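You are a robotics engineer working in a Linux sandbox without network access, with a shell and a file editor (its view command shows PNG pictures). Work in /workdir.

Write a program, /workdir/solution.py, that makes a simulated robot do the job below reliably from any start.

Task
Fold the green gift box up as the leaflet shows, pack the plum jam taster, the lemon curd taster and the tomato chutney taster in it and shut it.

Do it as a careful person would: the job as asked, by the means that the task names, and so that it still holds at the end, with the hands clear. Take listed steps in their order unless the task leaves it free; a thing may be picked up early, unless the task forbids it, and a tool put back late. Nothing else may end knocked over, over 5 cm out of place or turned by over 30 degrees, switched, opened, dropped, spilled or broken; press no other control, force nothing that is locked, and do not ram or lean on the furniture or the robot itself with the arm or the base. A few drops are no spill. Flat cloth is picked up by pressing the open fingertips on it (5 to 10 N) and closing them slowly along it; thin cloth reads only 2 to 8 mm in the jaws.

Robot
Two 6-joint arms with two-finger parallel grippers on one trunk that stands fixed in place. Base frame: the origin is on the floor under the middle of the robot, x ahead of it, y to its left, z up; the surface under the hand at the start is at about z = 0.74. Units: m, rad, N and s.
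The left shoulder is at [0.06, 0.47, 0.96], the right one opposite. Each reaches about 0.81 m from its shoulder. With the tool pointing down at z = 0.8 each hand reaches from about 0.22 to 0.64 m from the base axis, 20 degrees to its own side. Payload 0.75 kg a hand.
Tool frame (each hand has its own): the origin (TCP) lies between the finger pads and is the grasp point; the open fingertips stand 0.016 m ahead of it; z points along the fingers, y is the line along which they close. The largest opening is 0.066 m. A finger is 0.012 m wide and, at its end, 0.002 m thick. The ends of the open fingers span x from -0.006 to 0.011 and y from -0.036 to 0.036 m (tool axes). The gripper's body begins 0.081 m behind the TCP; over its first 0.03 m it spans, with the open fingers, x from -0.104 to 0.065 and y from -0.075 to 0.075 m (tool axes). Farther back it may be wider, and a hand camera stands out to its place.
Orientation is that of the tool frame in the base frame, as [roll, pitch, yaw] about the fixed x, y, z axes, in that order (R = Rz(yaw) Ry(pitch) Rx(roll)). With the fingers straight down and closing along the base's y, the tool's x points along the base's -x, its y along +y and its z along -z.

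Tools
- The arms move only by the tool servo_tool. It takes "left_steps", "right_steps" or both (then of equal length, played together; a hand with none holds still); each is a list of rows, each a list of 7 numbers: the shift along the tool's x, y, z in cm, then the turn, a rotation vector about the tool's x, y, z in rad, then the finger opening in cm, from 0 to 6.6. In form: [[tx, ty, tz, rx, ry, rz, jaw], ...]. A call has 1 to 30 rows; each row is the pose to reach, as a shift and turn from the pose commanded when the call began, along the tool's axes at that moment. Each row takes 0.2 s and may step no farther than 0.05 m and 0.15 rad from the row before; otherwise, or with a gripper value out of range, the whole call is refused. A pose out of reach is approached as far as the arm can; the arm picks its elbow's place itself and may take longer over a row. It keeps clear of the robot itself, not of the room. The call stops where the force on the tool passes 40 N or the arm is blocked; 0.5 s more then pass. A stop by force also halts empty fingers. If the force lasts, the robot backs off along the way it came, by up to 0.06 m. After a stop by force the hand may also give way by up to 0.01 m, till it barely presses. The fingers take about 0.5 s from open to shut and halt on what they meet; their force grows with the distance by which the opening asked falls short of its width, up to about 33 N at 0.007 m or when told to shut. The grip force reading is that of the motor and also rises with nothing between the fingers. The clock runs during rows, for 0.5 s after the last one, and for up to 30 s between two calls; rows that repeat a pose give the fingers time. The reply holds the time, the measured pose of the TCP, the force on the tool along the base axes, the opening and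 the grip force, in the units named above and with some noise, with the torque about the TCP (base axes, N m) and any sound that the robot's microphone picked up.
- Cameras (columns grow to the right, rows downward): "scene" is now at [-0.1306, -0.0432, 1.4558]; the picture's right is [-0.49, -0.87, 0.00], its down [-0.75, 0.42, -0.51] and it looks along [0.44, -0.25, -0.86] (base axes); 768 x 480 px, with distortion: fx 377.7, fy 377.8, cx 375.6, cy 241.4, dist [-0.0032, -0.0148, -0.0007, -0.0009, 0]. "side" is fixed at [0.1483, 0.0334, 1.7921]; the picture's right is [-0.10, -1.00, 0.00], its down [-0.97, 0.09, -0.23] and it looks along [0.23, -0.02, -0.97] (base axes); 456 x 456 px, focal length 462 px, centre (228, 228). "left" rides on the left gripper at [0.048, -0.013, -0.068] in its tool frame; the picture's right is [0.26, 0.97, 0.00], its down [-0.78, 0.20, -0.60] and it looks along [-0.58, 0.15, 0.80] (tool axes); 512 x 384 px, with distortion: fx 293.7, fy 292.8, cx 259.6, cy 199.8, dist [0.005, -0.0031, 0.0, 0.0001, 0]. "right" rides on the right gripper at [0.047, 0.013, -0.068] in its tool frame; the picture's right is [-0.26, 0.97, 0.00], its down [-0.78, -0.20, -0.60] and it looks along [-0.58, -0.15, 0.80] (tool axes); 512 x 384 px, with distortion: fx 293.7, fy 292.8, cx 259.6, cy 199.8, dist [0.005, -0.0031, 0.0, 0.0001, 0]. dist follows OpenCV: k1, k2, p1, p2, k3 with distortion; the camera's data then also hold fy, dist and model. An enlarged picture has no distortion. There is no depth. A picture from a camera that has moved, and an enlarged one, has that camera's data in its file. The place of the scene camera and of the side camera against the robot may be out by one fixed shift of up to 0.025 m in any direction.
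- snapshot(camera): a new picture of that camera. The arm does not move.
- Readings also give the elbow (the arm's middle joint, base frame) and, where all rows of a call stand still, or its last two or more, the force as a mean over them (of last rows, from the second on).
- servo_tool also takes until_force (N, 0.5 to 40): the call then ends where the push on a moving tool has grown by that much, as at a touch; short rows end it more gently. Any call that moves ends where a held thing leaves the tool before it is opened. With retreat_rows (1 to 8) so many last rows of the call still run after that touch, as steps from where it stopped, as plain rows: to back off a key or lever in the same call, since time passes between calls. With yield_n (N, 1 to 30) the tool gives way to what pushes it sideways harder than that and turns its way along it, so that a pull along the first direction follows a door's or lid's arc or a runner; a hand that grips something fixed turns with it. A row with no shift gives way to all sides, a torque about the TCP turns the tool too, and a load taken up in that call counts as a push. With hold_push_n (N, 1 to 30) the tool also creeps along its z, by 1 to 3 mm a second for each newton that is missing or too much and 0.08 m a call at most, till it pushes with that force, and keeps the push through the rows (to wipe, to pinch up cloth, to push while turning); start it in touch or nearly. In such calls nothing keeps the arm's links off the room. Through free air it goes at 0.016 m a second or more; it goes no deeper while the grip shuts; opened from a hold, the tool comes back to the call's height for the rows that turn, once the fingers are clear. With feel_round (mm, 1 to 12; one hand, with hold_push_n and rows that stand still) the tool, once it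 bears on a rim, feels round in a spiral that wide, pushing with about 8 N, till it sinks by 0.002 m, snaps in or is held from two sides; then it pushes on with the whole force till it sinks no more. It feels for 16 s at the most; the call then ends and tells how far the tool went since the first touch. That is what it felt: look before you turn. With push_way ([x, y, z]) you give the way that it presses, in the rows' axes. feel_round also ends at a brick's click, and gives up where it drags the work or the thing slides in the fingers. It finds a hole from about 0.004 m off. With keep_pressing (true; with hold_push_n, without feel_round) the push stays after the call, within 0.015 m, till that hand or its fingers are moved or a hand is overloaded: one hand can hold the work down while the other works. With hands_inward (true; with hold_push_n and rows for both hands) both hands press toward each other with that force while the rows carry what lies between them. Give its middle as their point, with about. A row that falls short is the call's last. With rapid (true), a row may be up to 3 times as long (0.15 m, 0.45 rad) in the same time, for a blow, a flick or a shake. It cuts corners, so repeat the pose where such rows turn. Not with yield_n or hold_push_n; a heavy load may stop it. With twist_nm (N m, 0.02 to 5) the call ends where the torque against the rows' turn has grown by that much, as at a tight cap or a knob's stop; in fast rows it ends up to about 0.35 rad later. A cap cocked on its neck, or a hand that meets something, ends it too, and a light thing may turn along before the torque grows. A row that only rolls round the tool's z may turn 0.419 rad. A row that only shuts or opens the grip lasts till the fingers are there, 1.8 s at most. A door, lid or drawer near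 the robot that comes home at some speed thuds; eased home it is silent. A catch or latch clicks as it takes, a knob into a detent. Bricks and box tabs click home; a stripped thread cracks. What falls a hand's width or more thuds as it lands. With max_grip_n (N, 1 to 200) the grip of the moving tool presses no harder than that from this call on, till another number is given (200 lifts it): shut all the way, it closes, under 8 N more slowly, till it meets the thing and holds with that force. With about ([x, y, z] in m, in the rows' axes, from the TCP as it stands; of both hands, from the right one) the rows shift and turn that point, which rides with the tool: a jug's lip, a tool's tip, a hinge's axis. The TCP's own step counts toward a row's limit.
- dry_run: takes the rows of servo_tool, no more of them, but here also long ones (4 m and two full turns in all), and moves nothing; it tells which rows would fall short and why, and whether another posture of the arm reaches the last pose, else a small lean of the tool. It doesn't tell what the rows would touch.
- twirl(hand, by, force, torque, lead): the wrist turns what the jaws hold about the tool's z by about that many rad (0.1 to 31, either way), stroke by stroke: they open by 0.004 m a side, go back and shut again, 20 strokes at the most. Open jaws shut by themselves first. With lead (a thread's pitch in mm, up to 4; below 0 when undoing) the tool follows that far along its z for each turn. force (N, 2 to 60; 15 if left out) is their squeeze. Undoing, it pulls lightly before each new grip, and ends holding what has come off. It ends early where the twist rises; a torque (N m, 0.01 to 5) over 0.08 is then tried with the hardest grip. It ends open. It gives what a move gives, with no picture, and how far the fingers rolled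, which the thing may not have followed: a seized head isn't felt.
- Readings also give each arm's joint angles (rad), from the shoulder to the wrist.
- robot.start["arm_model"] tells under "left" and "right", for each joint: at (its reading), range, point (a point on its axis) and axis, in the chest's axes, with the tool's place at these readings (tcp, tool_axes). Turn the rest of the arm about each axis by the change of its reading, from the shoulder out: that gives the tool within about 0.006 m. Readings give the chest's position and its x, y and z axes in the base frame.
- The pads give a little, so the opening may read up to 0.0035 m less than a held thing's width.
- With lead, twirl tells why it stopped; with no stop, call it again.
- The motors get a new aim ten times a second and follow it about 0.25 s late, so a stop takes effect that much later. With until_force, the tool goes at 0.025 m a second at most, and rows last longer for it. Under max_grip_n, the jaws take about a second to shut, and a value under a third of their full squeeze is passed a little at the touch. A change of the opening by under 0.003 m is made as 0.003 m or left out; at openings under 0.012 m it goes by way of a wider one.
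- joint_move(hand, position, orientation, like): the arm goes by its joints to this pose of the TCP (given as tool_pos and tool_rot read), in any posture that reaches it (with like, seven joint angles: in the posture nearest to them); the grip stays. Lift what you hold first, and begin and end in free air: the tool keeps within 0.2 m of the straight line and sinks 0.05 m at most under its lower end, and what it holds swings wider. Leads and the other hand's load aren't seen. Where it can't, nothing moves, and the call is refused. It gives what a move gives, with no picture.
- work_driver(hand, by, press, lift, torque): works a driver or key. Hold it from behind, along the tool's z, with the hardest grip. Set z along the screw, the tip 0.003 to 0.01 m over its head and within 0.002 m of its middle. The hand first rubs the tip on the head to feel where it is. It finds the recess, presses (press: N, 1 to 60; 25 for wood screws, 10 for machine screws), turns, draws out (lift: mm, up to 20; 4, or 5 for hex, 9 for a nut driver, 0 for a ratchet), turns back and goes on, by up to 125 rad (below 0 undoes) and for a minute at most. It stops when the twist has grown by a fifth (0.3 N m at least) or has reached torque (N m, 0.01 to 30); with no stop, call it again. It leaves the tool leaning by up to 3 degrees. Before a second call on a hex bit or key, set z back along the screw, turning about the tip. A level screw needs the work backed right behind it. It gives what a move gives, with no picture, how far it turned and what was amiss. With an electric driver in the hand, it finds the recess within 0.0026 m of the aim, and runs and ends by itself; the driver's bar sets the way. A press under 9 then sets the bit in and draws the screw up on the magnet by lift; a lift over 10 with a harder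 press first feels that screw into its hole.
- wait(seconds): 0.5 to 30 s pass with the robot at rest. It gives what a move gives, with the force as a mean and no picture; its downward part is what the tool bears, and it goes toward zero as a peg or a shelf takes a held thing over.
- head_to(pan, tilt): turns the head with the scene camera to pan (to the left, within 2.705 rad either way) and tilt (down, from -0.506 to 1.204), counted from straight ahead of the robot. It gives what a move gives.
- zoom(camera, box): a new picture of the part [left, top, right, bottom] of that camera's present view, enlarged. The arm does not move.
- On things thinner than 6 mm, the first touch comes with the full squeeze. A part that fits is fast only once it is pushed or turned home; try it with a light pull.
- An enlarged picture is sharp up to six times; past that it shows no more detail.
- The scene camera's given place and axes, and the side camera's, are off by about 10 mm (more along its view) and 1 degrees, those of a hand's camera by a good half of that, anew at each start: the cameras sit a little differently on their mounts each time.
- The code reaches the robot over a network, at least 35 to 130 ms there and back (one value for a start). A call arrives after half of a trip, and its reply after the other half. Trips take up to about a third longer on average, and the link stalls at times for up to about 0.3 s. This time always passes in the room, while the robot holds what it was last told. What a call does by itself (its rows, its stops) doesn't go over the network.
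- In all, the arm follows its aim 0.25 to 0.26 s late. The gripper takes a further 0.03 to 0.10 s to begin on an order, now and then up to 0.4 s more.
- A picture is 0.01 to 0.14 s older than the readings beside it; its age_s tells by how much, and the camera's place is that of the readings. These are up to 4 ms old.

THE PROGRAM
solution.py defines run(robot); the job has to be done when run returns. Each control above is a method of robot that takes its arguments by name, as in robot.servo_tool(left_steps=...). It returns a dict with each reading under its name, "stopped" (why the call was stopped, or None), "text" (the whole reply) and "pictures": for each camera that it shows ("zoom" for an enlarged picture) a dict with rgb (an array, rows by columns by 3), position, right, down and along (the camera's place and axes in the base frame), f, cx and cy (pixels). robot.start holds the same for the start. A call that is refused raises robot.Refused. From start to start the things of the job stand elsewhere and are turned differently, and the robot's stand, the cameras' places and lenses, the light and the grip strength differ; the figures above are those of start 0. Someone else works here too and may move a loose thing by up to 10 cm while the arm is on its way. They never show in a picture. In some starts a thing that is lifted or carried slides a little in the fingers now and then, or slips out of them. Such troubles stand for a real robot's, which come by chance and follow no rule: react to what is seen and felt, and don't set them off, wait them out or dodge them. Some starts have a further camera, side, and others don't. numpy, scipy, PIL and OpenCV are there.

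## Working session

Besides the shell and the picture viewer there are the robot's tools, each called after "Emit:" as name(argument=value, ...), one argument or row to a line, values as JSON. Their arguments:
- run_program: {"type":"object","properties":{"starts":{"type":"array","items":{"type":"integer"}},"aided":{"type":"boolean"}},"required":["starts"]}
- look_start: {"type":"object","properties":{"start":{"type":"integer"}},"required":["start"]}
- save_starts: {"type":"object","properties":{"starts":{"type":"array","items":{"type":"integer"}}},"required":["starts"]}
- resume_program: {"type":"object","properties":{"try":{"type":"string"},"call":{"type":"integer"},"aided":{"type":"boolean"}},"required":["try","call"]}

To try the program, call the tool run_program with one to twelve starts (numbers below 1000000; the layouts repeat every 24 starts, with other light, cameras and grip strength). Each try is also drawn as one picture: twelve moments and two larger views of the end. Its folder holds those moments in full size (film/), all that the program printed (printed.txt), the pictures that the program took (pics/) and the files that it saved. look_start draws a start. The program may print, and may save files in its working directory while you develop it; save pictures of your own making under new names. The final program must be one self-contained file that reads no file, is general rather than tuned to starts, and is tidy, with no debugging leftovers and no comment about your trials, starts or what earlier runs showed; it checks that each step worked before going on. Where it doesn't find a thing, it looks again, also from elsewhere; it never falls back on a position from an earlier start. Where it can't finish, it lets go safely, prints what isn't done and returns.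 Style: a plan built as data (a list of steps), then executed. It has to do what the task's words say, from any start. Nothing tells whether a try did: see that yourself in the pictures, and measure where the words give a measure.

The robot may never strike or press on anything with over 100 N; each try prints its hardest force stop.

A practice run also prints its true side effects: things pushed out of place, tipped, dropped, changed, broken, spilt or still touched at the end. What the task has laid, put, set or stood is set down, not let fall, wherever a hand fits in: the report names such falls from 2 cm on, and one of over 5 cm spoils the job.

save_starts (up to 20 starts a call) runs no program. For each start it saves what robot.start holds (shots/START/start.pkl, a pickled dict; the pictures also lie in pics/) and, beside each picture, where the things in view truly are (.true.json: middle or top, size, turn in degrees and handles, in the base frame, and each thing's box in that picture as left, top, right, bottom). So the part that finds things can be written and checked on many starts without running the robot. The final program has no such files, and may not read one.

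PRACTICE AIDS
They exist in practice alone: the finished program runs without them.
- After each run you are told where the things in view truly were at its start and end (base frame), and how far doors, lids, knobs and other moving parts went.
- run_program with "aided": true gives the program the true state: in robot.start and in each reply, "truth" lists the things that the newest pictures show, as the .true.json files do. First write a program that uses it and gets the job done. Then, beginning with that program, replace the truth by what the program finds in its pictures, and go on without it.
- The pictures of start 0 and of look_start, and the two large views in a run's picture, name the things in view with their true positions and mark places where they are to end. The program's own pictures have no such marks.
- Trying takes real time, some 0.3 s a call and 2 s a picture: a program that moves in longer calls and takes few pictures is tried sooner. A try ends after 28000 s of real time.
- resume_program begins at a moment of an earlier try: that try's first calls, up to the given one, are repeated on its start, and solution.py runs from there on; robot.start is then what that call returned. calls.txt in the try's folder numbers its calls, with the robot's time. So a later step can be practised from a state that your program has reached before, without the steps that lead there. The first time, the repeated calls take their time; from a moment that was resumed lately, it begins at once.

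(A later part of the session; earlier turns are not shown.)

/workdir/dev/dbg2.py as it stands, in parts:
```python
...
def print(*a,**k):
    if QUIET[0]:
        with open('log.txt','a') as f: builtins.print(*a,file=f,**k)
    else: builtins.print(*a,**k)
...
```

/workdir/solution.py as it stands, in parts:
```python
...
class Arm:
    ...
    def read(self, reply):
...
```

View /workdir/dev/ends.png

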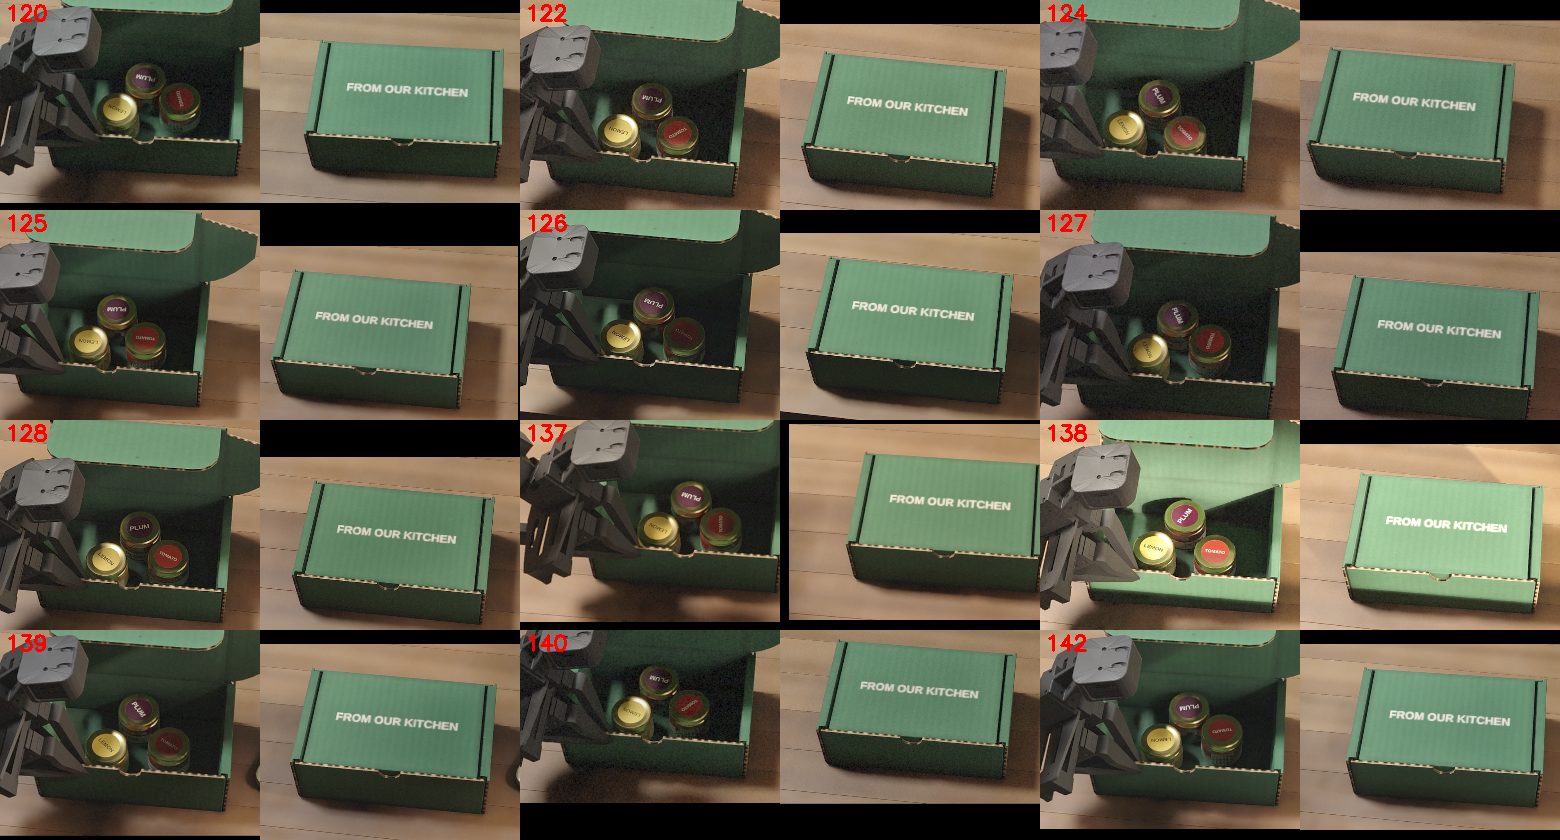

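```bash
cd /workdir && md5sum solution.py && wc -l solution.py && python3 -c "import ast;ast.parse(open('solution.py').read());print('parses')" && grep -n -i -E "truth|open\(|imwrite|pickle|\.save\(" solution.py; ls; ls runs 2>/dev/null | tail -30; cat dev/ends.py
```

```text
a20a902ec71ea416c757fc47fc3e2dad  solution.py
2180 solution.py
parses
dev
old
pics
runs
shots
solution.py
src
start0
104_start43
104_start44
104_start45
104_start46
105_start105
105_start106
105_start107
105_start108
105_start109
105_start110
105_start111
105_start112
105_start117
105_start119
105_start97
105_start99
106_start107
106_start108
107_start120
107_start122
107_start124
107_start125
107_start126
107_start127
107_start128
107_start137
107_start138
107_start139
107_start140
107_start142
import glob,cv2,numpy as np,re,sys,json
run=sys.argv[1]; num=lambda p:int(re.findall(r'\d+',p.split('/')[-1])[0])
tiles=[]
for d in sorted(glob.glob(f'/workdir/runs/{run}_start*'),key=lambda p:int(p.split('start')[-1])):
    zs=sorted(glob.glob(d+'/pics/*_zoom.png'),key=num)
    def crop(f):
        j=json.load(open(f[:-4]+'.json')); im=cv2.imread(f); p=np.array([0.34,0.1,0.79])-j['position']
        z=p@j['along']; c=(j['cx']+j['f']*(p@j['right'])/z, j['cy']+j['f']*(p@j['down'])/z); s=j['f']/z*0.26/260
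        im=cv2.warpAffine(im,np.float32([[s,0,c[0]-130*s],[0,s,c[1]-105*s]]),(260,210),flags=cv2.WARP_INVERSE_MAP|cv2.INTER_AREA)
        return np.clip(255*(im/255.)**0.6,0,255).astype(np.uint8)
    t=np.hstack([crop(zs[int(sys.argv[2])]),crop(zs[-1])]); cv2.putText(t,d.split('start')[-1],(5,20),0,0.7,(0,0,255),2); tiles.append(t)
while len(tiles)%3: tiles.append(0*tiles[0])
cv2.imwrite('/workdir/dev/ends.png',np.vstack([np.hstack(tiles[i:i+3]) for i in range(0,len(tiles),3)]))
```

Emit:
run_program(
  starts=[145,147,153,154,155,156,157,158,159,160,165,167],
)

```text
start 145: the program ran to its end; ended at 1357 s after 897 calls; force stops 0; side effects: none; picture: runs/108_start145/film.png
truly, at the start (base frame, m): green gift box middle [0.363, 0.147, 0.741], turned -58.0 degrees; plum jam taster middle [0.5, -0.157, 0.764], turned 157.0 degrees; green gift box inside top [0.367, 0.149, 0.743], turned -58.0 degrees; lemon curd taster middle [0.475, -0.215, 0.764], turned 157.0 degrees; tomato chutney taster middle [0.45, -0.273, 0.764], turned 157.0 degrees; green gift box front wall middle [0.288, 0.101, 0.741], turned to 0.0 degrees (shut 90.0, open 0.0); green gift box right front ear middle [0.349, 0.003, 0.741], turned to -0.0 degrees (shut 90.0, open 0.0); taster tray middle [0.475, -0.215, 0.746], turned 157.0 degrees; green gift box right outer wall middle [0.429, 0.04, 0.741], turned to -0.0 degrees (shut 90.0, open 0.0); green gift box left front ear middle [0.228, 0.199, 0.741], turned to -0.0 degrees (shut 90.0, open 0.0); green gift box back wall middle [0.439, 0.194, 0.741], turned to -0.0 degrees (shut 90.0, open 0.0); green gift box right wall top middle [0.448, 0.009, 0.741], turned to 0.0 degrees (shut 90.0, open 0.0);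 green gift box left outer wall middle [0.297, 0.254, 0.741], turned to -0.0 degrees (shut 90.0, open 0.0); green gift box right back ear middle [0.498, 0.095, 0.741], turned to 0.0 degrees (shut 90.0, open 0.0); green gift box right inner wall middle [0.466, -0.021, 0.741], turned to 0.0 degrees (shut 90.0, open 0.0); green gift box left wall top middle [0.278, 0.285, 0.741], turned to 0.0 degrees (shut 90.0, open 0.0)
truly, at the end (base frame, m): green gift box middle [0.321, 0.131, 0.741], turned -90.0 degrees; plum jam taster middle [0.5, -0.157, 0.764], turned 157.0 degrees; green gift box inside top [0.325, 0.131, 0.743], turned -90.0 degrees; lemon curd taster middle [0.475, -0.215, 0.764], turned 157.0 degrees; tomato chutney taster middle [0.45, -0.273, 0.764], turned 157.0 degrees; green gift box left lid wing middle [0.407, 0.237, 0.858], turned to 1.0 degrees (shut 90.0, open 0.0); green gift box left inner wall middle [0.322, 0.328, 0.743], turned to 0.0 degrees (shut 90.0, open 0.0); green gift box left wall top middle [0.322, 0.293, 0.742], turned to 0.6 degrees (shut 90.0, open 0.0); green gift box left back ear middle [0.362, 0.221, 0.778], turned to 89.1 degrees (shut 90.0, open 0.0); green gift box left outer wall middle [0.322, 0.257, 0.742], turned to 0.5 degrees (shut 90.0, open 0.0); green gift box left front ear middle [0.289, 0.22, 0.773], turned to 92.5 degrees (shut 90.0, open 0.0); green gift box tuck flap middle [0.426, 0.131, 0.939], turned to -0.0 degrees (shut 90.0, open 0.0); green gift box lid middle [0.406, 0.131, 0.858], turned to 1.3 degrees (shut 90.0, open 0.0)
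truly, parts that move: green gift box front wall turns from 90 (shut) to 0 (open) degrees: 0 at the start, 0 to 147.2 on the way, 88 at the end; green gift box right front ear turns from 90 (shut) to 0 (open) degrees: -0 at the start, -28.5 to 156.2 on the way, 89.8 at the end; green gift box right outer wall turns from 90 (shut) to 0 (open) degrees: -0 at the start, -0 to 91.1 on the way, 49.8 at the end; green gift box left front ear turns from 90 (shut) to 0 (open) degrees: -0 at the start, -28.9 to 157.4 on the way, 92.5 at the end; green gift box back wall turns from 90 (shut) to 0 (open) degrees: -0 at the start, -0 to 132.4 on the way, 75.6 at the end; green gift box right wall top turns from 90 (shut) to 0 (open) degrees: 0 at the start, -0.2 to 60.8 on the way, 34.6 at the end; green gift box left outer wall turns from 90 (shut) to 0 (open) degrees: -0 at the start, -0 to 2.9 on the way, 0.5 at the end; green gift box right back ear turns from 90 (shut) to 0 (open) degrees: 0 at the start, 0 to 146.7 on the way, 86.8 at the end
Could not lift the left back ear: the left back ear crease stands at 7 degrees, the back crease stands at -0 degrees.
Could not roll the right side wall in: the right outer crease stands at 48 degrees, the right top crease stands at 87 degrees, the right inner crease stands at 25 degrees.
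Could not roll the right side wall in: the wall does not roll in.
Could not roll the right side wall in: the right outer crease stands at 48 degrees, the right top crease stands at 87 degrees, the right inner crease stands at 25 degrees.
Could not roll the right side wall in: the right outer crease stands at 48 degrees, the right top crease stands at 86 degrees, the right inner crease stands at 26 degrees.
Not done: roll the right side wall in; lift the rim of the left side wall; raise the left side wall; roll the left side wall in; pack the plum jam; pack the lemon curd; pack the tomato chutney; fold the flap; fold the left wing; fold the right wing; shut the lid; press the lid home

start 147: the program ran to its end; ended at 1465 s after 938 calls; force stops 0; side effects: none; picture: runs/108_start147/film.png
truly, at the start (base frame, m): green gift box middle [0.287, 0.039, 0.741], turned -79.0 degrees; plum jam taster middle [0.383, -0.381, 0.764], turned -17.0 degrees; green gift box inside top [0.291, 0.039, 0.743], turned -79.0 degrees; lemon curd taster middle [0.401, -0.321, 0.764], turned -17.0 degrees; tomato chutney taster middle [0.419, -0.261, 0.764], turned -17.0 degrees; green gift box right outer wall middle [0.311, -0.085, 0.741], turned to -0.0 degrees (shut 90.0, open 0.0); green gift box front wall middle [0.2, 0.022, 0.741], turned to 0.0 degrees (shut 90.0, open 0.0); green gift box back wall middle [0.375, 0.055, 0.741], turned to -0.0 degrees (shut 90.0, open 0.0); green gift box right front ear middle [0.223, -0.091, 0.741], turned to -0.0 degrees (shut 90.0, open 0.0); green gift box right back ear middle [0.395, -0.058, 0.741], turned to 0.0 degrees (shut 90.0, open 0.0); green gift box right wall top middle [0.317, -0.12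, 0.741], turned to 0.0 degrees (shut 90.0, open 0.0); green gift box right inner wall middle [0.324, -0.155, 0.741], turned to 0.0 degrees (shut 90.0, open 0.0); green gift box left outer wall middle [0.263, 0.162, 0.741], turned to -0.0 degrees (shut 90.0, open 0.0); green gift box left front ear middle [0.179, 0.135, 0.741], turned to -0.0 degrees (shut 90.0, open 0.0); green gift box lid middle [0.46, 0.072, 0.741], turned to -0.0 degrees (shut 90.0, open 0.0); green gift box left back ear middle [0.351, 0.168, 0.741], turned to 0.0 degrees (shut 90.0, open 0.0)
truly, at the end (base frame, m): green gift box middle [0.345, 0.093, 0.741], turned -89.0 degrees; plum jam taster middle [0.378, 0.099, 0.762], turned -13.0 degrees; green gift box inside top [0.349, 0.093, 0.743], turned -89.0 degrees; lemon curd taster middle [0.334, 0.122, 0.762], turned -13.0 degrees; tomato chutney taster middle [0.352, 0.06, 0.762], turned -5.0 degrees; taster tray middle [0.401, -0.321, 0.746], turned -17.0 degrees; green gift box left wall top middle [0.343, 0.183, 0.807], turned to 82.6 degrees (shut 90.0, open 0.0); green gift box left outer wall middle [0.343, 0.187, 0.774], turned to 89.6 degrees (shut 90.0, open 0.0); green gift box left front ear middle [0.311, 0.183, 0.773], turned to 89.5 degrees (shut 90.0, open 0.0); green gift box left inner wall middle [0.343, 0.18, 0.775], turned to 96.7 degrees (shut 90.0, open 0.0); green gift box left back ear middle [0.374, 0.184, 0.772], turned to 89.5 degrees (shut 90.0, open 0.0); green gift box left lid wing middle [0.344, 0.172, 0.782], turned to 98.7 degrees (shut 90.0, open 0.0)
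truly, parts that move: green gift box right outer wall turns from 90 (shut) to 0 (open) degrees: -0 at the start, -0 to 90.4 on the way, 89.6 at the end; green gift box front wall turns from 90 (shut) to 0 (open) degrees: 0 at the start, 0 to 145.4 on the way, 89.3 at the end; green gift box back wall turns from 90 (shut) to 0 (open) degrees: -0 at the start, -0 to 132.2 on the way, 91.1 at the end; green gift box right front ear turns from 90 (shut) to 0 (open) degrees: -0 at the start, -24.8 to 155.8 on the way, 89.6 at the end; green gift box right back ear turns from 90 (shut) to 0 (open) degrees: 0 at the start, 0 to 144.2 on the way, 89.5 at the end; green gift box right wall top turns from 90 (shut) to 0 (open) degrees: 0 at the start, 0 to 98.5 on the way, 80.5 at the end; green gift box right inner wall turns from 90 (shut) to 0 (open) degrees: 0 at the start, -0.1 to 109.9 on the way, 98.8 at the end; green gift box left outer wall turns from 90 (shut) to 0 (open) degrees: -0 at the start, -0 to 90.4 on the way, 89.6 at the end
The box is packed and shut.

start 153: the program ran to its end; ended at 1427 s after 951 calls; force stops 0; side effects: none; picture: runs/108_start153/film.png
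truly, at the start (base frame, m): green gift box middle [0.268, 0.207, 0.741], turned -104.0 degrees; plum jam taster middle [0.335, -0.226, 0.764], turned -89.0 degrees; green gift box inside top [0.272, 0.206, 0.743], turned -104.0 degrees; lemon curd taster middle [0.398, -0.225, 0.764], turned -89.0 degrees; tomato chutney taster middle [0.461, -0.224, 0.764], turned -89.0 degrees; green gift box back wall middle [0.355, 0.186, 0.741], turned to -0.0 degrees (shut 90.0, open 0.0); green gift box right back ear middle [0.326, 0.075, 0.741], turned to 0.0 degrees (shut 90.0, open 0.0); green gift box right outer wall middle [0.238, 0.085, 0.741], turned to -0.0 degrees (shut 90.0, open 0.0); green gift box right lid wing middle [0.414, 0.062, 0.741], turned to 0.0 degrees (shut 90.0, open 0.0); green gift box lid middle [0.439, 0.165, 0.741], turned to -0.0 degrees (shut 90.0, open 0.0); green gift box right wall top middle [0.229, 0.05, 0.741], turned to 0.0 degrees (shut 90.0, open 0.0); taster tray middle [0.398, -0.225, 0.746], turned -89.0 degrees; green gift box right inner wall middle [0.221, 0.016, 0.741], turned to 0.0 degrees (shut 90.0, open 0.0); green gift box front wall middle [0.182, 0.228, 0.741], turned to 0.0 degrees (shut 90.0, open 0.0); green gift box right front ear middle [0.155, 0.117, 0.741], turned to -0.0 degrees (shut 90.0, open 0.0); green gift box left back ear middle [0.381, 0.298, 0.741], turned to 0.0 degrees (shut 90.0, open 0.0)
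truly, at the end (base frame, m): green gift box middle [0.337, 0.099, 0.741], turned -90.0 degrees; plum jam taster middle [0.365, 0.102, 0.762], turned -98.0 degrees; green gift box inside top [0.341, 0.099, 0.743], turned -90.0 degrees; lemon curd taster middle [0.323, 0.129, 0.762], turned -95.0 degrees; tomato chutney taster middle [0.325, 0.067, 0.762], turned -88.0 degrees; green gift box left wall top middle [0.337, 0.189, 0.807], turned to 89.1 degrees (shut 90.0, open 0.0); green gift box left outer wall middle [0.337, 0.193, 0.774], turned to 89.6 degrees (shut 90.0, open 0.0); green gift box left front ear middle [0.306, 0.189, 0.773], turned to 89.5 degrees (shut 90.0, open 0.0); green gift box left inner wall middle [0.337, 0.185, 0.775], turned to 90.3 degrees (shut 90.0, open 0.0); green gift box left lid wing middle [0.338, 0.178, 0.782], turned to 98.3 degrees (shut 90.0, open 0.0); green gift box left back ear middle [0.368, 0.189, 0.772], turned to 89.5 degrees (shut 90.0, open 0.0); taster tray middle [0.398, -0.225, 0.746], turned -89.0 degrees
truly, parts that move: green gift box back wall turns from 90 (shut) to 0 (open) degrees: -0 at the start, -0 to 133.8 on the way, 91.1 at the end; green gift box right back ear turns from 90 (shut) to 0 (open) degrees: 0 at the start, 0 to 147.8 on the way, 89.5 at the end; green gift box right outer wall turns from 90 (shut) to 0 (open) degrees: -0 at the start, -0 to 90.4 on the way, 89.6 at the end; green gift box right lid wing turns from 90 (shut) to 0 (open) degrees: 0 at the start, -1.2 to 168 on the way, 99.7 at the end; green gift box lid turns from 90 (shut) to 0 (open) degrees: -0 at the start, -3.1 to 90.3 on the way, 90.2 at the end; green gift box right wall top turns from 90 (shut) to 0 (open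) degrees: 0 at the start, 0 to 99.7 on the way, 93.4 at the end; green gift box right inner wall turns from 90 (shut) to 0 (open) degrees: 0 at the start, 0 to 109 on the way, 86 at the end; green gift box front wall turns from 90 (shut) to 0 (open) degrees: 0 at the start, 0 to 147.4 on the way, 89.3 at the end
The box is packed and shut.

start 154: the program ran to its end; ended at 1440 s after 964 calls; force stops 0; side effects: none; picture: runs/108_start154/film.png
truly, at the start (base frame, m): green gift box middle [0.32, 0.215, 0.741], turned -61.0 degrees; plum jam taster middle [0.262, -0.201, 0.764], turned -23.0 degrees; green gift box inside top [0.324, 0.217, 0.743], turned -61.0 degrees; lemon curd taster middle [0.287, -0.143, 0.764], turned -23.0 degrees; tomato chutney taster middle [0.312, -0.086, 0.764], turned -23.0 degrees; taster tray middle [0.287, -0.143, 0.746], turned -23.0 degrees; green gift box right inner wall middle [0.416, 0.043, 0.741], turned to 0.0 degrees (shut 90.0, open 0.0); green gift box front wall middle [0.243, 0.172, 0.741], turned to 0.0 degrees (shut 90.0, open 0.0); green gift box right front ear middle [0.299, 0.072, 0.741], turned to -0.0 degrees (shut 90.0, open 0.0); green gift box right wall top middle [0.399, 0.074, 0.741], turned to 0.0 degrees (shut 90.0, open 0.0); green gift box right outer wall middle [0.381, 0.105, 0.741], turned to -0.0 degrees (shut 90.0, open 0.0); green gift box back wall middle [0.398, 0.258, 0.741], turned to -0.0 degrees (shut 90.0, open 0.0); green gift box right back ear middle [0.453, 0.157, 0.741], turned to 0.0 degrees (shut 90.0, open 0.0); green gift box left front ear middle [0.188, 0.273, 0.741], turned to -0.0 degrees (shut 90.0, open 0.0); green gift box left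 outer wall middle [0.259, 0.325, 0.741], turned to -0.0 degrees (shut 90.0, open 0.0); green gift box left back ear middle [0.341, 0.358, 0.741], turned to 0.0 degrees (shut 90.0, open 0.0)
truly, at the end (base frame, m): green gift box middle [0.344, 0.098, 0.741], turned -88.0 degrees; plum jam taster middle [0.369, 0.098, 0.762], turned 77.0 degrees; green gift box inside top [0.348, 0.099, 0.743], turned -88.0 degrees; lemon curd taster middle [0.326, 0.128, 0.762], turned 63.0 degrees; tomato chutney taster middle [0.332, 0.067, 0.762], turned -55.0 degrees; green gift box left wall top middle [0.341, 0.189, 0.807], turned to 85.5 degrees (shut 90.0, open 0.0); green gift box left outer wall middle [0.341, 0.192, 0.774], turned to 89.6 degrees (shut 90.0, open 0.0); green gift box left front ear middle [0.309, 0.188, 0.773], turned to 89.7 degrees (shut 90.0, open 0.0); green gift box left inner wall middle [0.341, 0.185, 0.775], turned to 93.9 degrees (shut 90.0, open 0.0); green gift box left back ear middle [0.372, 0.189, 0.772], turned to 89.5 degrees (shut 90.0, open 0.0); green gift box left lid wing middle [0.342, 0.177, 0.782], turned to 98.5 degrees (shut 90.0, open 0.0)
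truly, parts that move: green gift box right inner wall turns from 90 (shut) to 0 (open) degrees: 0 at the start, -0.2 to 99.3 on the way, 86 at the end; green gift box front wall turns from 90 (shut) to 0 (open) degrees: 0 at the start, 0 to 148 on the way, 89.3 at the end; green gift box right front ear turns from 90 (shut) to 0 (open) degrees: -0 at the start, -31.9 to 157.7 on the way, 89.5 at the end; green gift box right wall top turns from 90 (shut) to 0 (open) degrees: 0 at the start, 0 to 99.7 on the way, 93.4 at the end; green gift box right outer wall turns from 90 (shut) to 0 (open) degrees: -0 at the start, -0 to 90.4 on the way, 89.6 at the end; green gift box back wall turns from 90 (shut) to 0 (open) degrees: -0 at the start, -0 to 131.6 on the way, 91 at the end; green gift box right back ear turns from 90 (shut) to 0 (open) degrees: 0 at the start, 0 to 146 on the way, 89.5 at the end; green gift box left front ear turns from 90 (shut) to 0 (open) degrees: -0 at the start, -32.2 to 162.1 on the way, 89.7 at the end
The box is packed and shut.

start 155: the program ran to its end; ended at 1447 s after 952 calls; force stops 0; side effects: none; picture: runs/108_start155/film.png
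truly, at the start (base frame, m): green gift box middle [0.306, 0.1, 0.741], turned -57.0 degrees; plum jam taster middle [0.467, -0.242, 0.764], turned 82.0 degrees; green gift box inside top [0.31, 0.102, 0.743], turned -57.0 degrees; lemon curd taster middle [0.405, -0.233, 0.764], turned 82.0 degrees; tomato chutney taster middle [0.342, -0.225, 0.764], turned 82.0 degrees; taster tray middle [0.405, -0.233, 0.746], turned 82.0 degrees; green gift box right outer wall middle [0.375, -0.006, 0.741], turned to -0.0 degrees (shut 90.0, open 0.0); green gift box back wall middle [0.381, 0.148, 0.741], turned to -0.0 degrees (shut 90.0, open 0.0); green gift box right back ear middle [0.442, 0.05, 0.741], turned to 0.0 degrees (shut 90.0, open 0.0); green gift box front wall middle [0.232, 0.052, 0.741], turned to 0.0 degrees (shut 90.0, open 0.0); green gift box right wall top middle [0.394, -0.036, 0.741], turned to 0.0 degrees (shut 90.0, open 0.0); green gift box right front ear middle [0.295, -0.044, 0.741], turned to -0.0 degrees (shut 90.0, open 0.0); green gift box right inner wall middle [0.413, -0.066, 0.741], turned to 0.0 degrees (shut 90.0, open 0.0); green gift box lid middle [0.455, 0.195, 0.741], turned to -0.0 degrees (shut 90.0, open 0.0); green gift box right lid wing middle [0.512, 0.106, 0.741], turned to 0.0 degrees (shut 90.0, open 0.0); green gift box left outer wall middle [0.238, 0.206, 0.741], turned to -0.0 degrees (shut 90.0, open 0.0)
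truly, at the end (base frame, m): green gift box middle [0.342, 0.099, 0.741], turned -88.0 degrees; plum jam taster middle [0.37, 0.099, 0.762], turned 86.0 degrees; green gift box inside top [0.346, 0.099, 0.743], turned -88.0 degrees; lemon curd taster middle [0.33, 0.129, 0.762], turned 78.0 degrees; tomato chutney taster middle [0.331, 0.066, 0.762], turned 74.0 degrees; green gift box left wall top middle [0.34, 0.189, 0.807], turned to 88.9 degrees (shut 90.0, open 0.0); green gift box left outer wall middle [0.34, 0.192, 0.774], turned to 89.6 degrees (shut 90.0, open 0.0); taster tray middle [0.405, -0.233, 0.746], turned 82.0 degrees; green gift box left front ear middle [0.308, 0.188, 0.773], turned to 89.7 degrees (shut 90.0, open 0.0); green gift box left inner wall middle [0.34, 0.185, 0.775], turned to 90.5 degrees (shut 90.0, open 0.0); green gift box left back ear middle [0.371, 0.19, 0.772], turned to 89.5 degrees (shut 90.0, open 0.0); green gift box left lid wing middle [0.341, 0.177, 0.781], turned to 98.0 degrees (shut 90.0, open 0.0)
truly, parts that move: green gift box right outer wall turns from 90 (shut) to 0 (open) degrees: -0 at the start, -0 to 90.4 on the way, 89.6 at the end; green gift box back wall turns from 90 (shut) to 0 (open) degrees: -0 at the start, -0 to 131.6 on the way, 91 at the end; green gift box right back ear turns from 90 (shut) to 0 (open) degrees: 0 at the start, 0 to 146.5 on the way, 89.5 at the end; green gift box front wall turns from 90 (shut) to 0 (open) degrees: 0 at the start, 0 to 145.8 on the way, 89.3 at the end; green gift box right wall top turns from 90 (shut) to 0 (open) degrees: 0 at the start, 0 to 99.7 on the way, 93.6 at the end; green gift box right front ear turns from 90 (shut) to 0 (open) degrees: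 -0 at the start, -26.1 to 159.2 on the way, 89.7 at the end; green gift box right inner wall turns from 90 (shut) to 0 (open) degrees: 0 at the start, -0.1 to 109.9 on the way, 85.8 at the end; green gift box lid turns from 90 (shut) to 0 (open) degrees: -0 at the start, -1.5 to 90.3 on the way, 90.2 at the end
The box is packed and shut.

start 156: the program ran to its end; ended at 1535 s after 1037 calls; force stops 0; side effects: none; picture: runs/108_start156/film.png
truly, at the start (base frame, m): green gift box middle [0.297, 0.208, 0.741], turned -96.0 degrees; plum jam taster middle [0.361, -0.191, 0.764], turned 77.0 degrees; green gift box inside top [0.301, 0.207, 0.743], turned -96.0 degrees; lemon curd taster middle [0.3, -0.177, 0.764], turned 77.0 degrees; tomato chutney taster middle [0.239, -0.163, 0.764], turned 77.0 degrees; green gift box back wall middle [0.386, 0.199, 0.741], turned to -0.0 degrees (shut 90.0, open 0.0); green gift box right back ear middle [0.373, 0.085, 0.741], turned to 0.0 degrees (shut 90.0, open 0.0); green gift box lid middle [0.473, 0.19, 0.741], turned to -0.0 degrees (shut 90.0, open 0.0); taster tray middle [0.3, -0.177, 0.746], turned 77.0 degrees; green gift box right lid wing middle [0.463, 0.085, 0.741], turned to 0.0 degrees (shut 90.0, open 0.0); green gift box right outer wall middle [0.285, 0.082, 0.741], turned to -0.0 degrees (shut 90.0, open 0.0); green gift box left back ear middle [0.396, 0.314, 0.741], turned to 0.0 degrees (shut 90.0, open 0.0); green gift box left lid wing middle [0.483, 0.296, 0.741], turned to 0.0 degrees (shut 90.0, open 0.0); green gift box right inner wall middle [0.278, 0.011, 0.741], turned to 0.0 degrees (shut 90.0, open 0.0); green gift box right wall top middle [0.281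, 0.047, 0.741], turned to 0.0 degrees (shut 90.0, open 0.0); green gift box left outer wall middle [0.309, 0.333, 0.741], turned to -0.0 degrees (shut 90.0, open 0.0)
truly, at the end (base frame, m): green gift box middle [0.342, 0.097, 0.741], turned -90.0 degrees; plum jam taster middle [0.363, 0.097, 0.762], turned 74.0 degrees; green gift box inside top [0.346, 0.097, 0.743], turned -90.0 degrees; lemon curd taster middle [0.326, 0.129, 0.762], turned 127.0 degrees; tomato chutney taster middle [0.332, 0.066, 0.762], turned -162.0 degrees; green gift box left wall top middle [0.341, 0.188, 0.807], turned to 89.3 degrees (shut 90.0, open 0.0); green gift box left outer wall middle [0.341, 0.191, 0.774], turned to 89.6 degrees (shut 90.0, open 0.0); green gift box left front ear middle [0.309, 0.187, 0.773], turned to 89.6 degrees (shut 90.0, open 0.0); green gift box left inner wall middle [0.341, 0.184, 0.775], turned to 90.1 degrees (shut 90.0, open 0.0); green gift box left back ear middle [0.372, 0.188, 0.772], turned to 89.5 degrees (shut 90.0, open 0.0); green gift box left lid wing middle [0.342, 0.176, 0.781], turned to 98.2 degrees (shut 90.0, open 0.0)
truly, parts that move: green gift box back wall turns from 90 (shut) to 0 (open) degrees: -0 at the start, -0 to 133.6 on the way, 91.1 at the end; green gift box right back ear turns from 90 (shut) to 0 (open) degrees: 0 at the start, 0 to 150.5 on the way, 89.5 at the end; green gift box lid turns from 90 (shut) to 0 (open) degrees: -0 at the start, -2.1 to 90.4 on the way, 90.4 at the end; green gift box right lid wing turns from 90 (shut) to 0 (open) degrees: 0 at the start, -1.1 to 167.4 on the way, 99.5 at the end; green gift box right outer wall turns from 90 (shut) to 0 (open) degrees: -0 at the start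, -0.1 to 90.4 on the way, 89.6 at the end; green gift box left back ear turns from 90 (shut) to 0 (open) degrees: 0 at the start, -3.3 to 146.1 on the way, 89.5 at the end; green gift box left lid wing turns from 90 (shut) to 0 (open) degrees: 0 at the start, -6.3 to 165 on the way, 98.2 at the end; green gift box right inner wall turns from 90 (shut) to 0 (open) degrees: 0 at the start, -0.1 to 109.3 on the way, 92.5 at the end
Could not lift the rim of the right side wall: the right inner crease stands at -9 degrees, the right top crease stands at 8 degrees, the right outer crease stands at -0 degrees.
The box is packed and shut.

start 157: the program ran to its end; ended at 1492 s after 1012 calls; force stops 0; side effects: none; picture: runs/108_start157/film.png
truly, at the start (base frame, m): green gift box middle [0.348, 0.19, 0.741], turned -106.0 degrees; plum jam taster middle [0.263, -0.189, 0.764], turned -61.0 degrees; green gift box inside top [0.352, 0.189, 0.743], turned -106.0 degrees; lemon curd taster middle [0.318, -0.158, 0.764], turned -61.0 degrees; tomato chutney taster middle [0.372, -0.127, 0.764], turned -61.0 degrees; taster tray middle [0.318, -0.158, 0.746], turned -61.0 degrees; green gift box right inner wall middle [0.293, 0.001, 0.741], turned to 0.0 degrees (shut 90.0, open 0.0); green gift box right wall top middle [0.302, 0.035, 0.741], turned to 0.0 degrees (shut 90.0, open 0.0); green gift box right outer wall middle [0.313, 0.069, 0.741], turned to -0.0 degrees (shut 90.0, open 0.0); green gift box front wall middle [0.263, 0.215, 0.741], turned to 0.0 degrees (shut 90.0, open 0.0); green gift box right front ear middle [0.232, 0.104, 0.741], turned to -0.0 degrees (shut 90.0, open 0.0); green gift box right back ear middle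 [0.4, 0.055, 0.741], turned to 0.0 degrees (shut 90.0, open 0.0); green gift box back wall middle [0.434, 0.165, 0.741], turned to -0.0 degrees (shut 90.0, open 0.0); green gift box right lid wing middle [0.488, 0.038, 0.741], turned to 0.0 degrees (shut 90.0, open 0.0); green gift box left outer wall middle [0.384, 0.311, 0.741], turned to -0.0 degrees (shut 90.0, open 0.0); green gift box left front ear middle [0.297, 0.325, 0.741], turned to -0.0 degrees (shut 90.0, open 0.0)
truly, at the end (base frame, m): green gift box middle [0.338, 0.098, 0.741], turned -89.0 degrees; plum jam taster middle [0.37, 0.103, 0.762], turned 70.0 degrees; green gift box inside top [0.342, 0.098, 0.743], turned -89.0 degrees; lemon curd taster middle [0.324, 0.13, 0.762], turned -92.0 degrees; tomato chutney taster middle [0.342, 0.066, 0.762], turned -67.0 degrees; green gift box left wall top middle [0.336, 0.188, 0.807], turned to 88.2 degrees (shut 90.0, open 0.0); green gift box left outer wall middle [0.335, 0.191, 0.774], turned to 89.6 degrees (shut 90.0, open 0.0); green gift box left front ear middle [0.304, 0.187, 0.773], turned to 89.5 degrees (shut 90.0, open 0.0); green gift box left inner wall middle [0.336, 0.184, 0.775], turned to 91.2 degrees (shut 90.0, open 0.0); green gift box left back ear middle [0.366, 0.189, 0.772], turned to 89.5 degrees (shut 90.0, open 0.0); green gift box left lid wing middle [0.337, 0.176, 0.782], turned to 98.9 degrees (shut 90.0, open 0.0)
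truly, parts that move: green gift box right inner wall turns from 90 (shut) to 0 (open) degrees: 0 at the start, -0.1 to 99.2 on the way, 84.9 at the end; green gift box right wall top turns from 90 (shut) to 0 (open) degrees: 0 at the start, 0 to 98.9 on the way, 94.4 at the end; green gift box right outer wall turns from 90 (shut) to 0 (open) degrees: -0 at the start, -0 to 90.4 on the way, 89.6 at the end; green gift box front wall turns from 90 (shut) to 0 (open) degrees: 0 at the start, 0 to 148.1 on the way, 89.3 at the end; green gift box right front ear turns from 90 (shut) to 0 (open) degrees: -0 at the start, -32.7 to 157 on the way, 89.7 at the end; green gift box right back ear turns from 90 (shut) to 0 (open) degrees: 0 at the start, 0 to 142.6 on the way, 89.5 at the end; green gift box back wall turns from 90 (shut) to 0 (open) degrees: -0 at the start, -0 to 132.2 on the way, 91 at the end; green gift box right lid wing turns from 90 (shut) to 0 (open) degrees: 0 at the start, -0.8 to 167.3 on the way, 99.5 at the end
The box is packed and shut.

start 158: the program ran to its end; ended at 1482 s after 972 calls; force stops 0; side effects: none; picture: runs/108_start158/film.png
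truly, at the start (base frame, m): green gift box middle [0.36, 0.194, 0.741], turned -109.0 degrees; plum jam taster middle [0.39, -0.149, 0.764], turned -128.0 degrees; green gift box inside top [0.364, 0.193, 0.743], turned -109.0 degrees; lemon curd taster middle [0.44, -0.187, 0.764], turned -128.0 degrees; tomato chutney taster middle [0.49, -0.226, 0.764], turned -128.0 degrees; taster tray middle [0.44, -0.187, 0.746], turned -128.0 degrees; green gift box front wall middle [0.276, 0.222, 0.741], turned to 0.0 degrees (shut 90.0, open 0.0); green gift box right outer wall middle [0.32, 0.075, 0.741], turned to -0.0 degrees (shut 90.0, open 0.0); green gift box right front ear middle [0.24, 0.113, 0.741], turned to -0.0 degrees (shut 90.0, open 0.0); green gift box right wall top middle [0.309, 0.04, 0.741], turned to 0.0 degrees (shut 90.0, open 0.0); green gift box back wall middle [0.444, 0.166, 0.741], turned to -0.0 degrees (shut 90.0, open 0.0); green gift box right lid wing middle [0.494, 0.037, 0.741], turned to 0.0 degrees (shut 90.0, open 0.0); green gift box right back ear middle [0.407, 0.057, 0.741], turned to 0.0 degrees (shut 90.0, open 0.0); green gift box right inner wall middle [0.297, 0.007, 0.741], turned to 0.0 degrees (shut 90.0, open 0.0); green gift box left front ear middle [0.313, 0.331, 0.741], turned to -0.0 degrees (shut 90.0, open 0.0); green gift box left outer wall middle [0.4, 0.313, 0.741], turned to -0.0 degrees (shut 90.0, open 0.0)
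truly, at the end (base frame, m): green gift box middle [0.349, 0.095, 0.741], turned -88.0 degrees; green gift box inside top [0.353, 0.095, 0.743], turned -88.0 degrees; lemon curd taster middle [0.337, 0.125, 0.762], turned -127.0 degrees; tomato chutney taster middle [0.359, 0.062, 0.762], turned -114.0 degrees; green gift box left wall top middle [0.346, 0.185, 0.807], turned to 81.7 degrees (shut 90.0, open 0.0); green gift box left outer wall middle [0.346, 0.189, 0.774], turned to 89.6 degrees (shut 90.0, open 0.0); green gift box left front ear middle [0.314, 0.184, 0.773], turned to 89.5 degrees (shut 90.0, open 0.0); green gift box left inner wall middle [0.346, 0.182, 0.776], turned to 97.6 degrees (shut 90.0, open 0.0); green gift box left lid wing middle [0.347, 0.174, 0.782], turned to 98.4 degrees (shut 90.0, open 0.0); green gift box left back ear middle [0.377, 0.186, 0.772], turned to 89.5 degrees (shut 90.0, open 0.0)
truly, parts that move: green gift box front wall turns from 90 (shut) to 0 (open) degrees: 0 at the start, 0 to 147.6 on the way, 89.3 at the end; green gift box right outer wall turns from 90 (shut) to 0 (open) degrees: -0 at the start, -0 to 90.4 on the way, 89.6 at the end; green gift box right front ear turns from 90 (shut) to 0 (open) degrees: -0 at the start, -29.9 to 156.6 on the way, 89.6 at the end; green gift box right wall top turns from 90 (shut) to 0 (open) degrees: 0 at the start, 0 to 99 on the way, 81 at the end; green gift box back wall turns from 90 (shut) to 0 (open) degrees: -0 at the start, -0 to 132.4 on the way, 91 at the end; green gift box right lid wing turns from 90 (shut) to 0 (open) degrees: 0 at the start, -0.1 to 172 on the way, 99 at the end; green gift box right back ear turns from 90 (shut) to 0 (open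) degrees: 0 at the start, 0 to 146.7 on the way, 89.5 at the end; green gift box right inner wall turns from 90 (shut) to 0 (open) degrees: 0 at the start, -0.1 to 109.9 on the way, 98.3 at the end
The box is packed and shut.

start 159: the program ran to its end; ended at 1534 s after 965 calls; force stops 0; side effects: none; picture: runs/108_start159/film.png
truly, at the start (base frame, m): green gift box middle [0.275, -0.005, 0.741], turned -116.0 degrees; plum jam taster middle [0.41, -0.322, 0.764], turned 72.0 degrees; green gift box inside top [0.278, -0.006, 0.743], turned -116.0 degrees; lemon curd taster middle [0.35, -0.303, 0.764], turned 72.0 degrees; tomato chutney taster middle [0.29, -0.284, 0.764], turned 72.0 degrees; green gift box back wall middle [0.355, -0.044, 0.741], turned to -0.0 degrees (shut 90.0, open 0.0); green gift box right outer wall middle [0.219, -0.118, 0.741], turned to -0.0 degrees (shut 90.0, open 0.0); green gift box right back ear middle [0.302, -0.147, 0.741], turned to 0.0 degrees (shut 90.0, open 0.0); green gift box front wall middle [0.195, 0.035, 0.741], turned to 0.0 degrees (shut 90.0, open 0.0); green gift box right wall top middle [0.203, -0.15, 0.741], turned to 0.0 degrees (shut 90.0, open 0.0); green gift box left outer wall middle [0.331, 0.108, 0.741], turned to -0.0 degrees (shut 90.0, open 0.0); green gift box left back ear middle [0.404, 0.06, 0.741], turned to 0.0 degrees (shut 90.0, open 0.0); green gift box lid middle [0.433, -0.083, 0.741], turned to -0.0 degrees (shut 90.0, open 0.0); green gift box right inner wall middle [0.187, -0.181, 0.741], turned to 0.0 degrees (shut 90.0, open 0.0); green gift box right lid wing middle [0.386, -0.178, 0.741], turned to 0.0 degrees (shut 90.0, open 0.0);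 green gift box left front ear middle [0.247, 0.137, 0.741], turned to -0.0 degrees (shut 90.0, open 0.0)
truly, at the end (base frame, m): green gift box middle [0.345, 0.1, 0.741], turned -91.0 degrees; plum jam taster middle [0.372, 0.099, 0.762], turned 79.0 degrees; green gift box inside top [0.349, 0.1, 0.743], turned -91.0 degrees; lemon curd taster middle [0.331, 0.131, 0.762], turned 72.0 degrees; tomato chutney taster middle [0.335, 0.069, 0.762], turned 124.0 degrees; taster tray middle [0.35, -0.303, 0.746], turned 72.0 degrees; green gift box left wall top middle [0.346, 0.191, 0.807], turned to 89.8 degrees (shut 90.0, open 0.0); green gift box left outer wall middle [0.346, 0.194, 0.774], turned to 89.6 degrees (shut 90.0, open 0.0); green gift box left front ear middle [0.315, 0.191, 0.773], turned to 89.5 degrees (shut 90.0, open 0.0); green gift box left inner wall middle [0.346, 0.187, 0.775], turned to 89.6 degrees (shut 90.0, open 0.0); green gift box left lid wing middle [0.347, 0.18, 0.781], turned to 96.9 degrees (shut 90.0, open 0.0); green gift box left back ear middle [0.377, 0.19, 0.772], turned to 89.5 degrees (shut 90.0, open 0.0)
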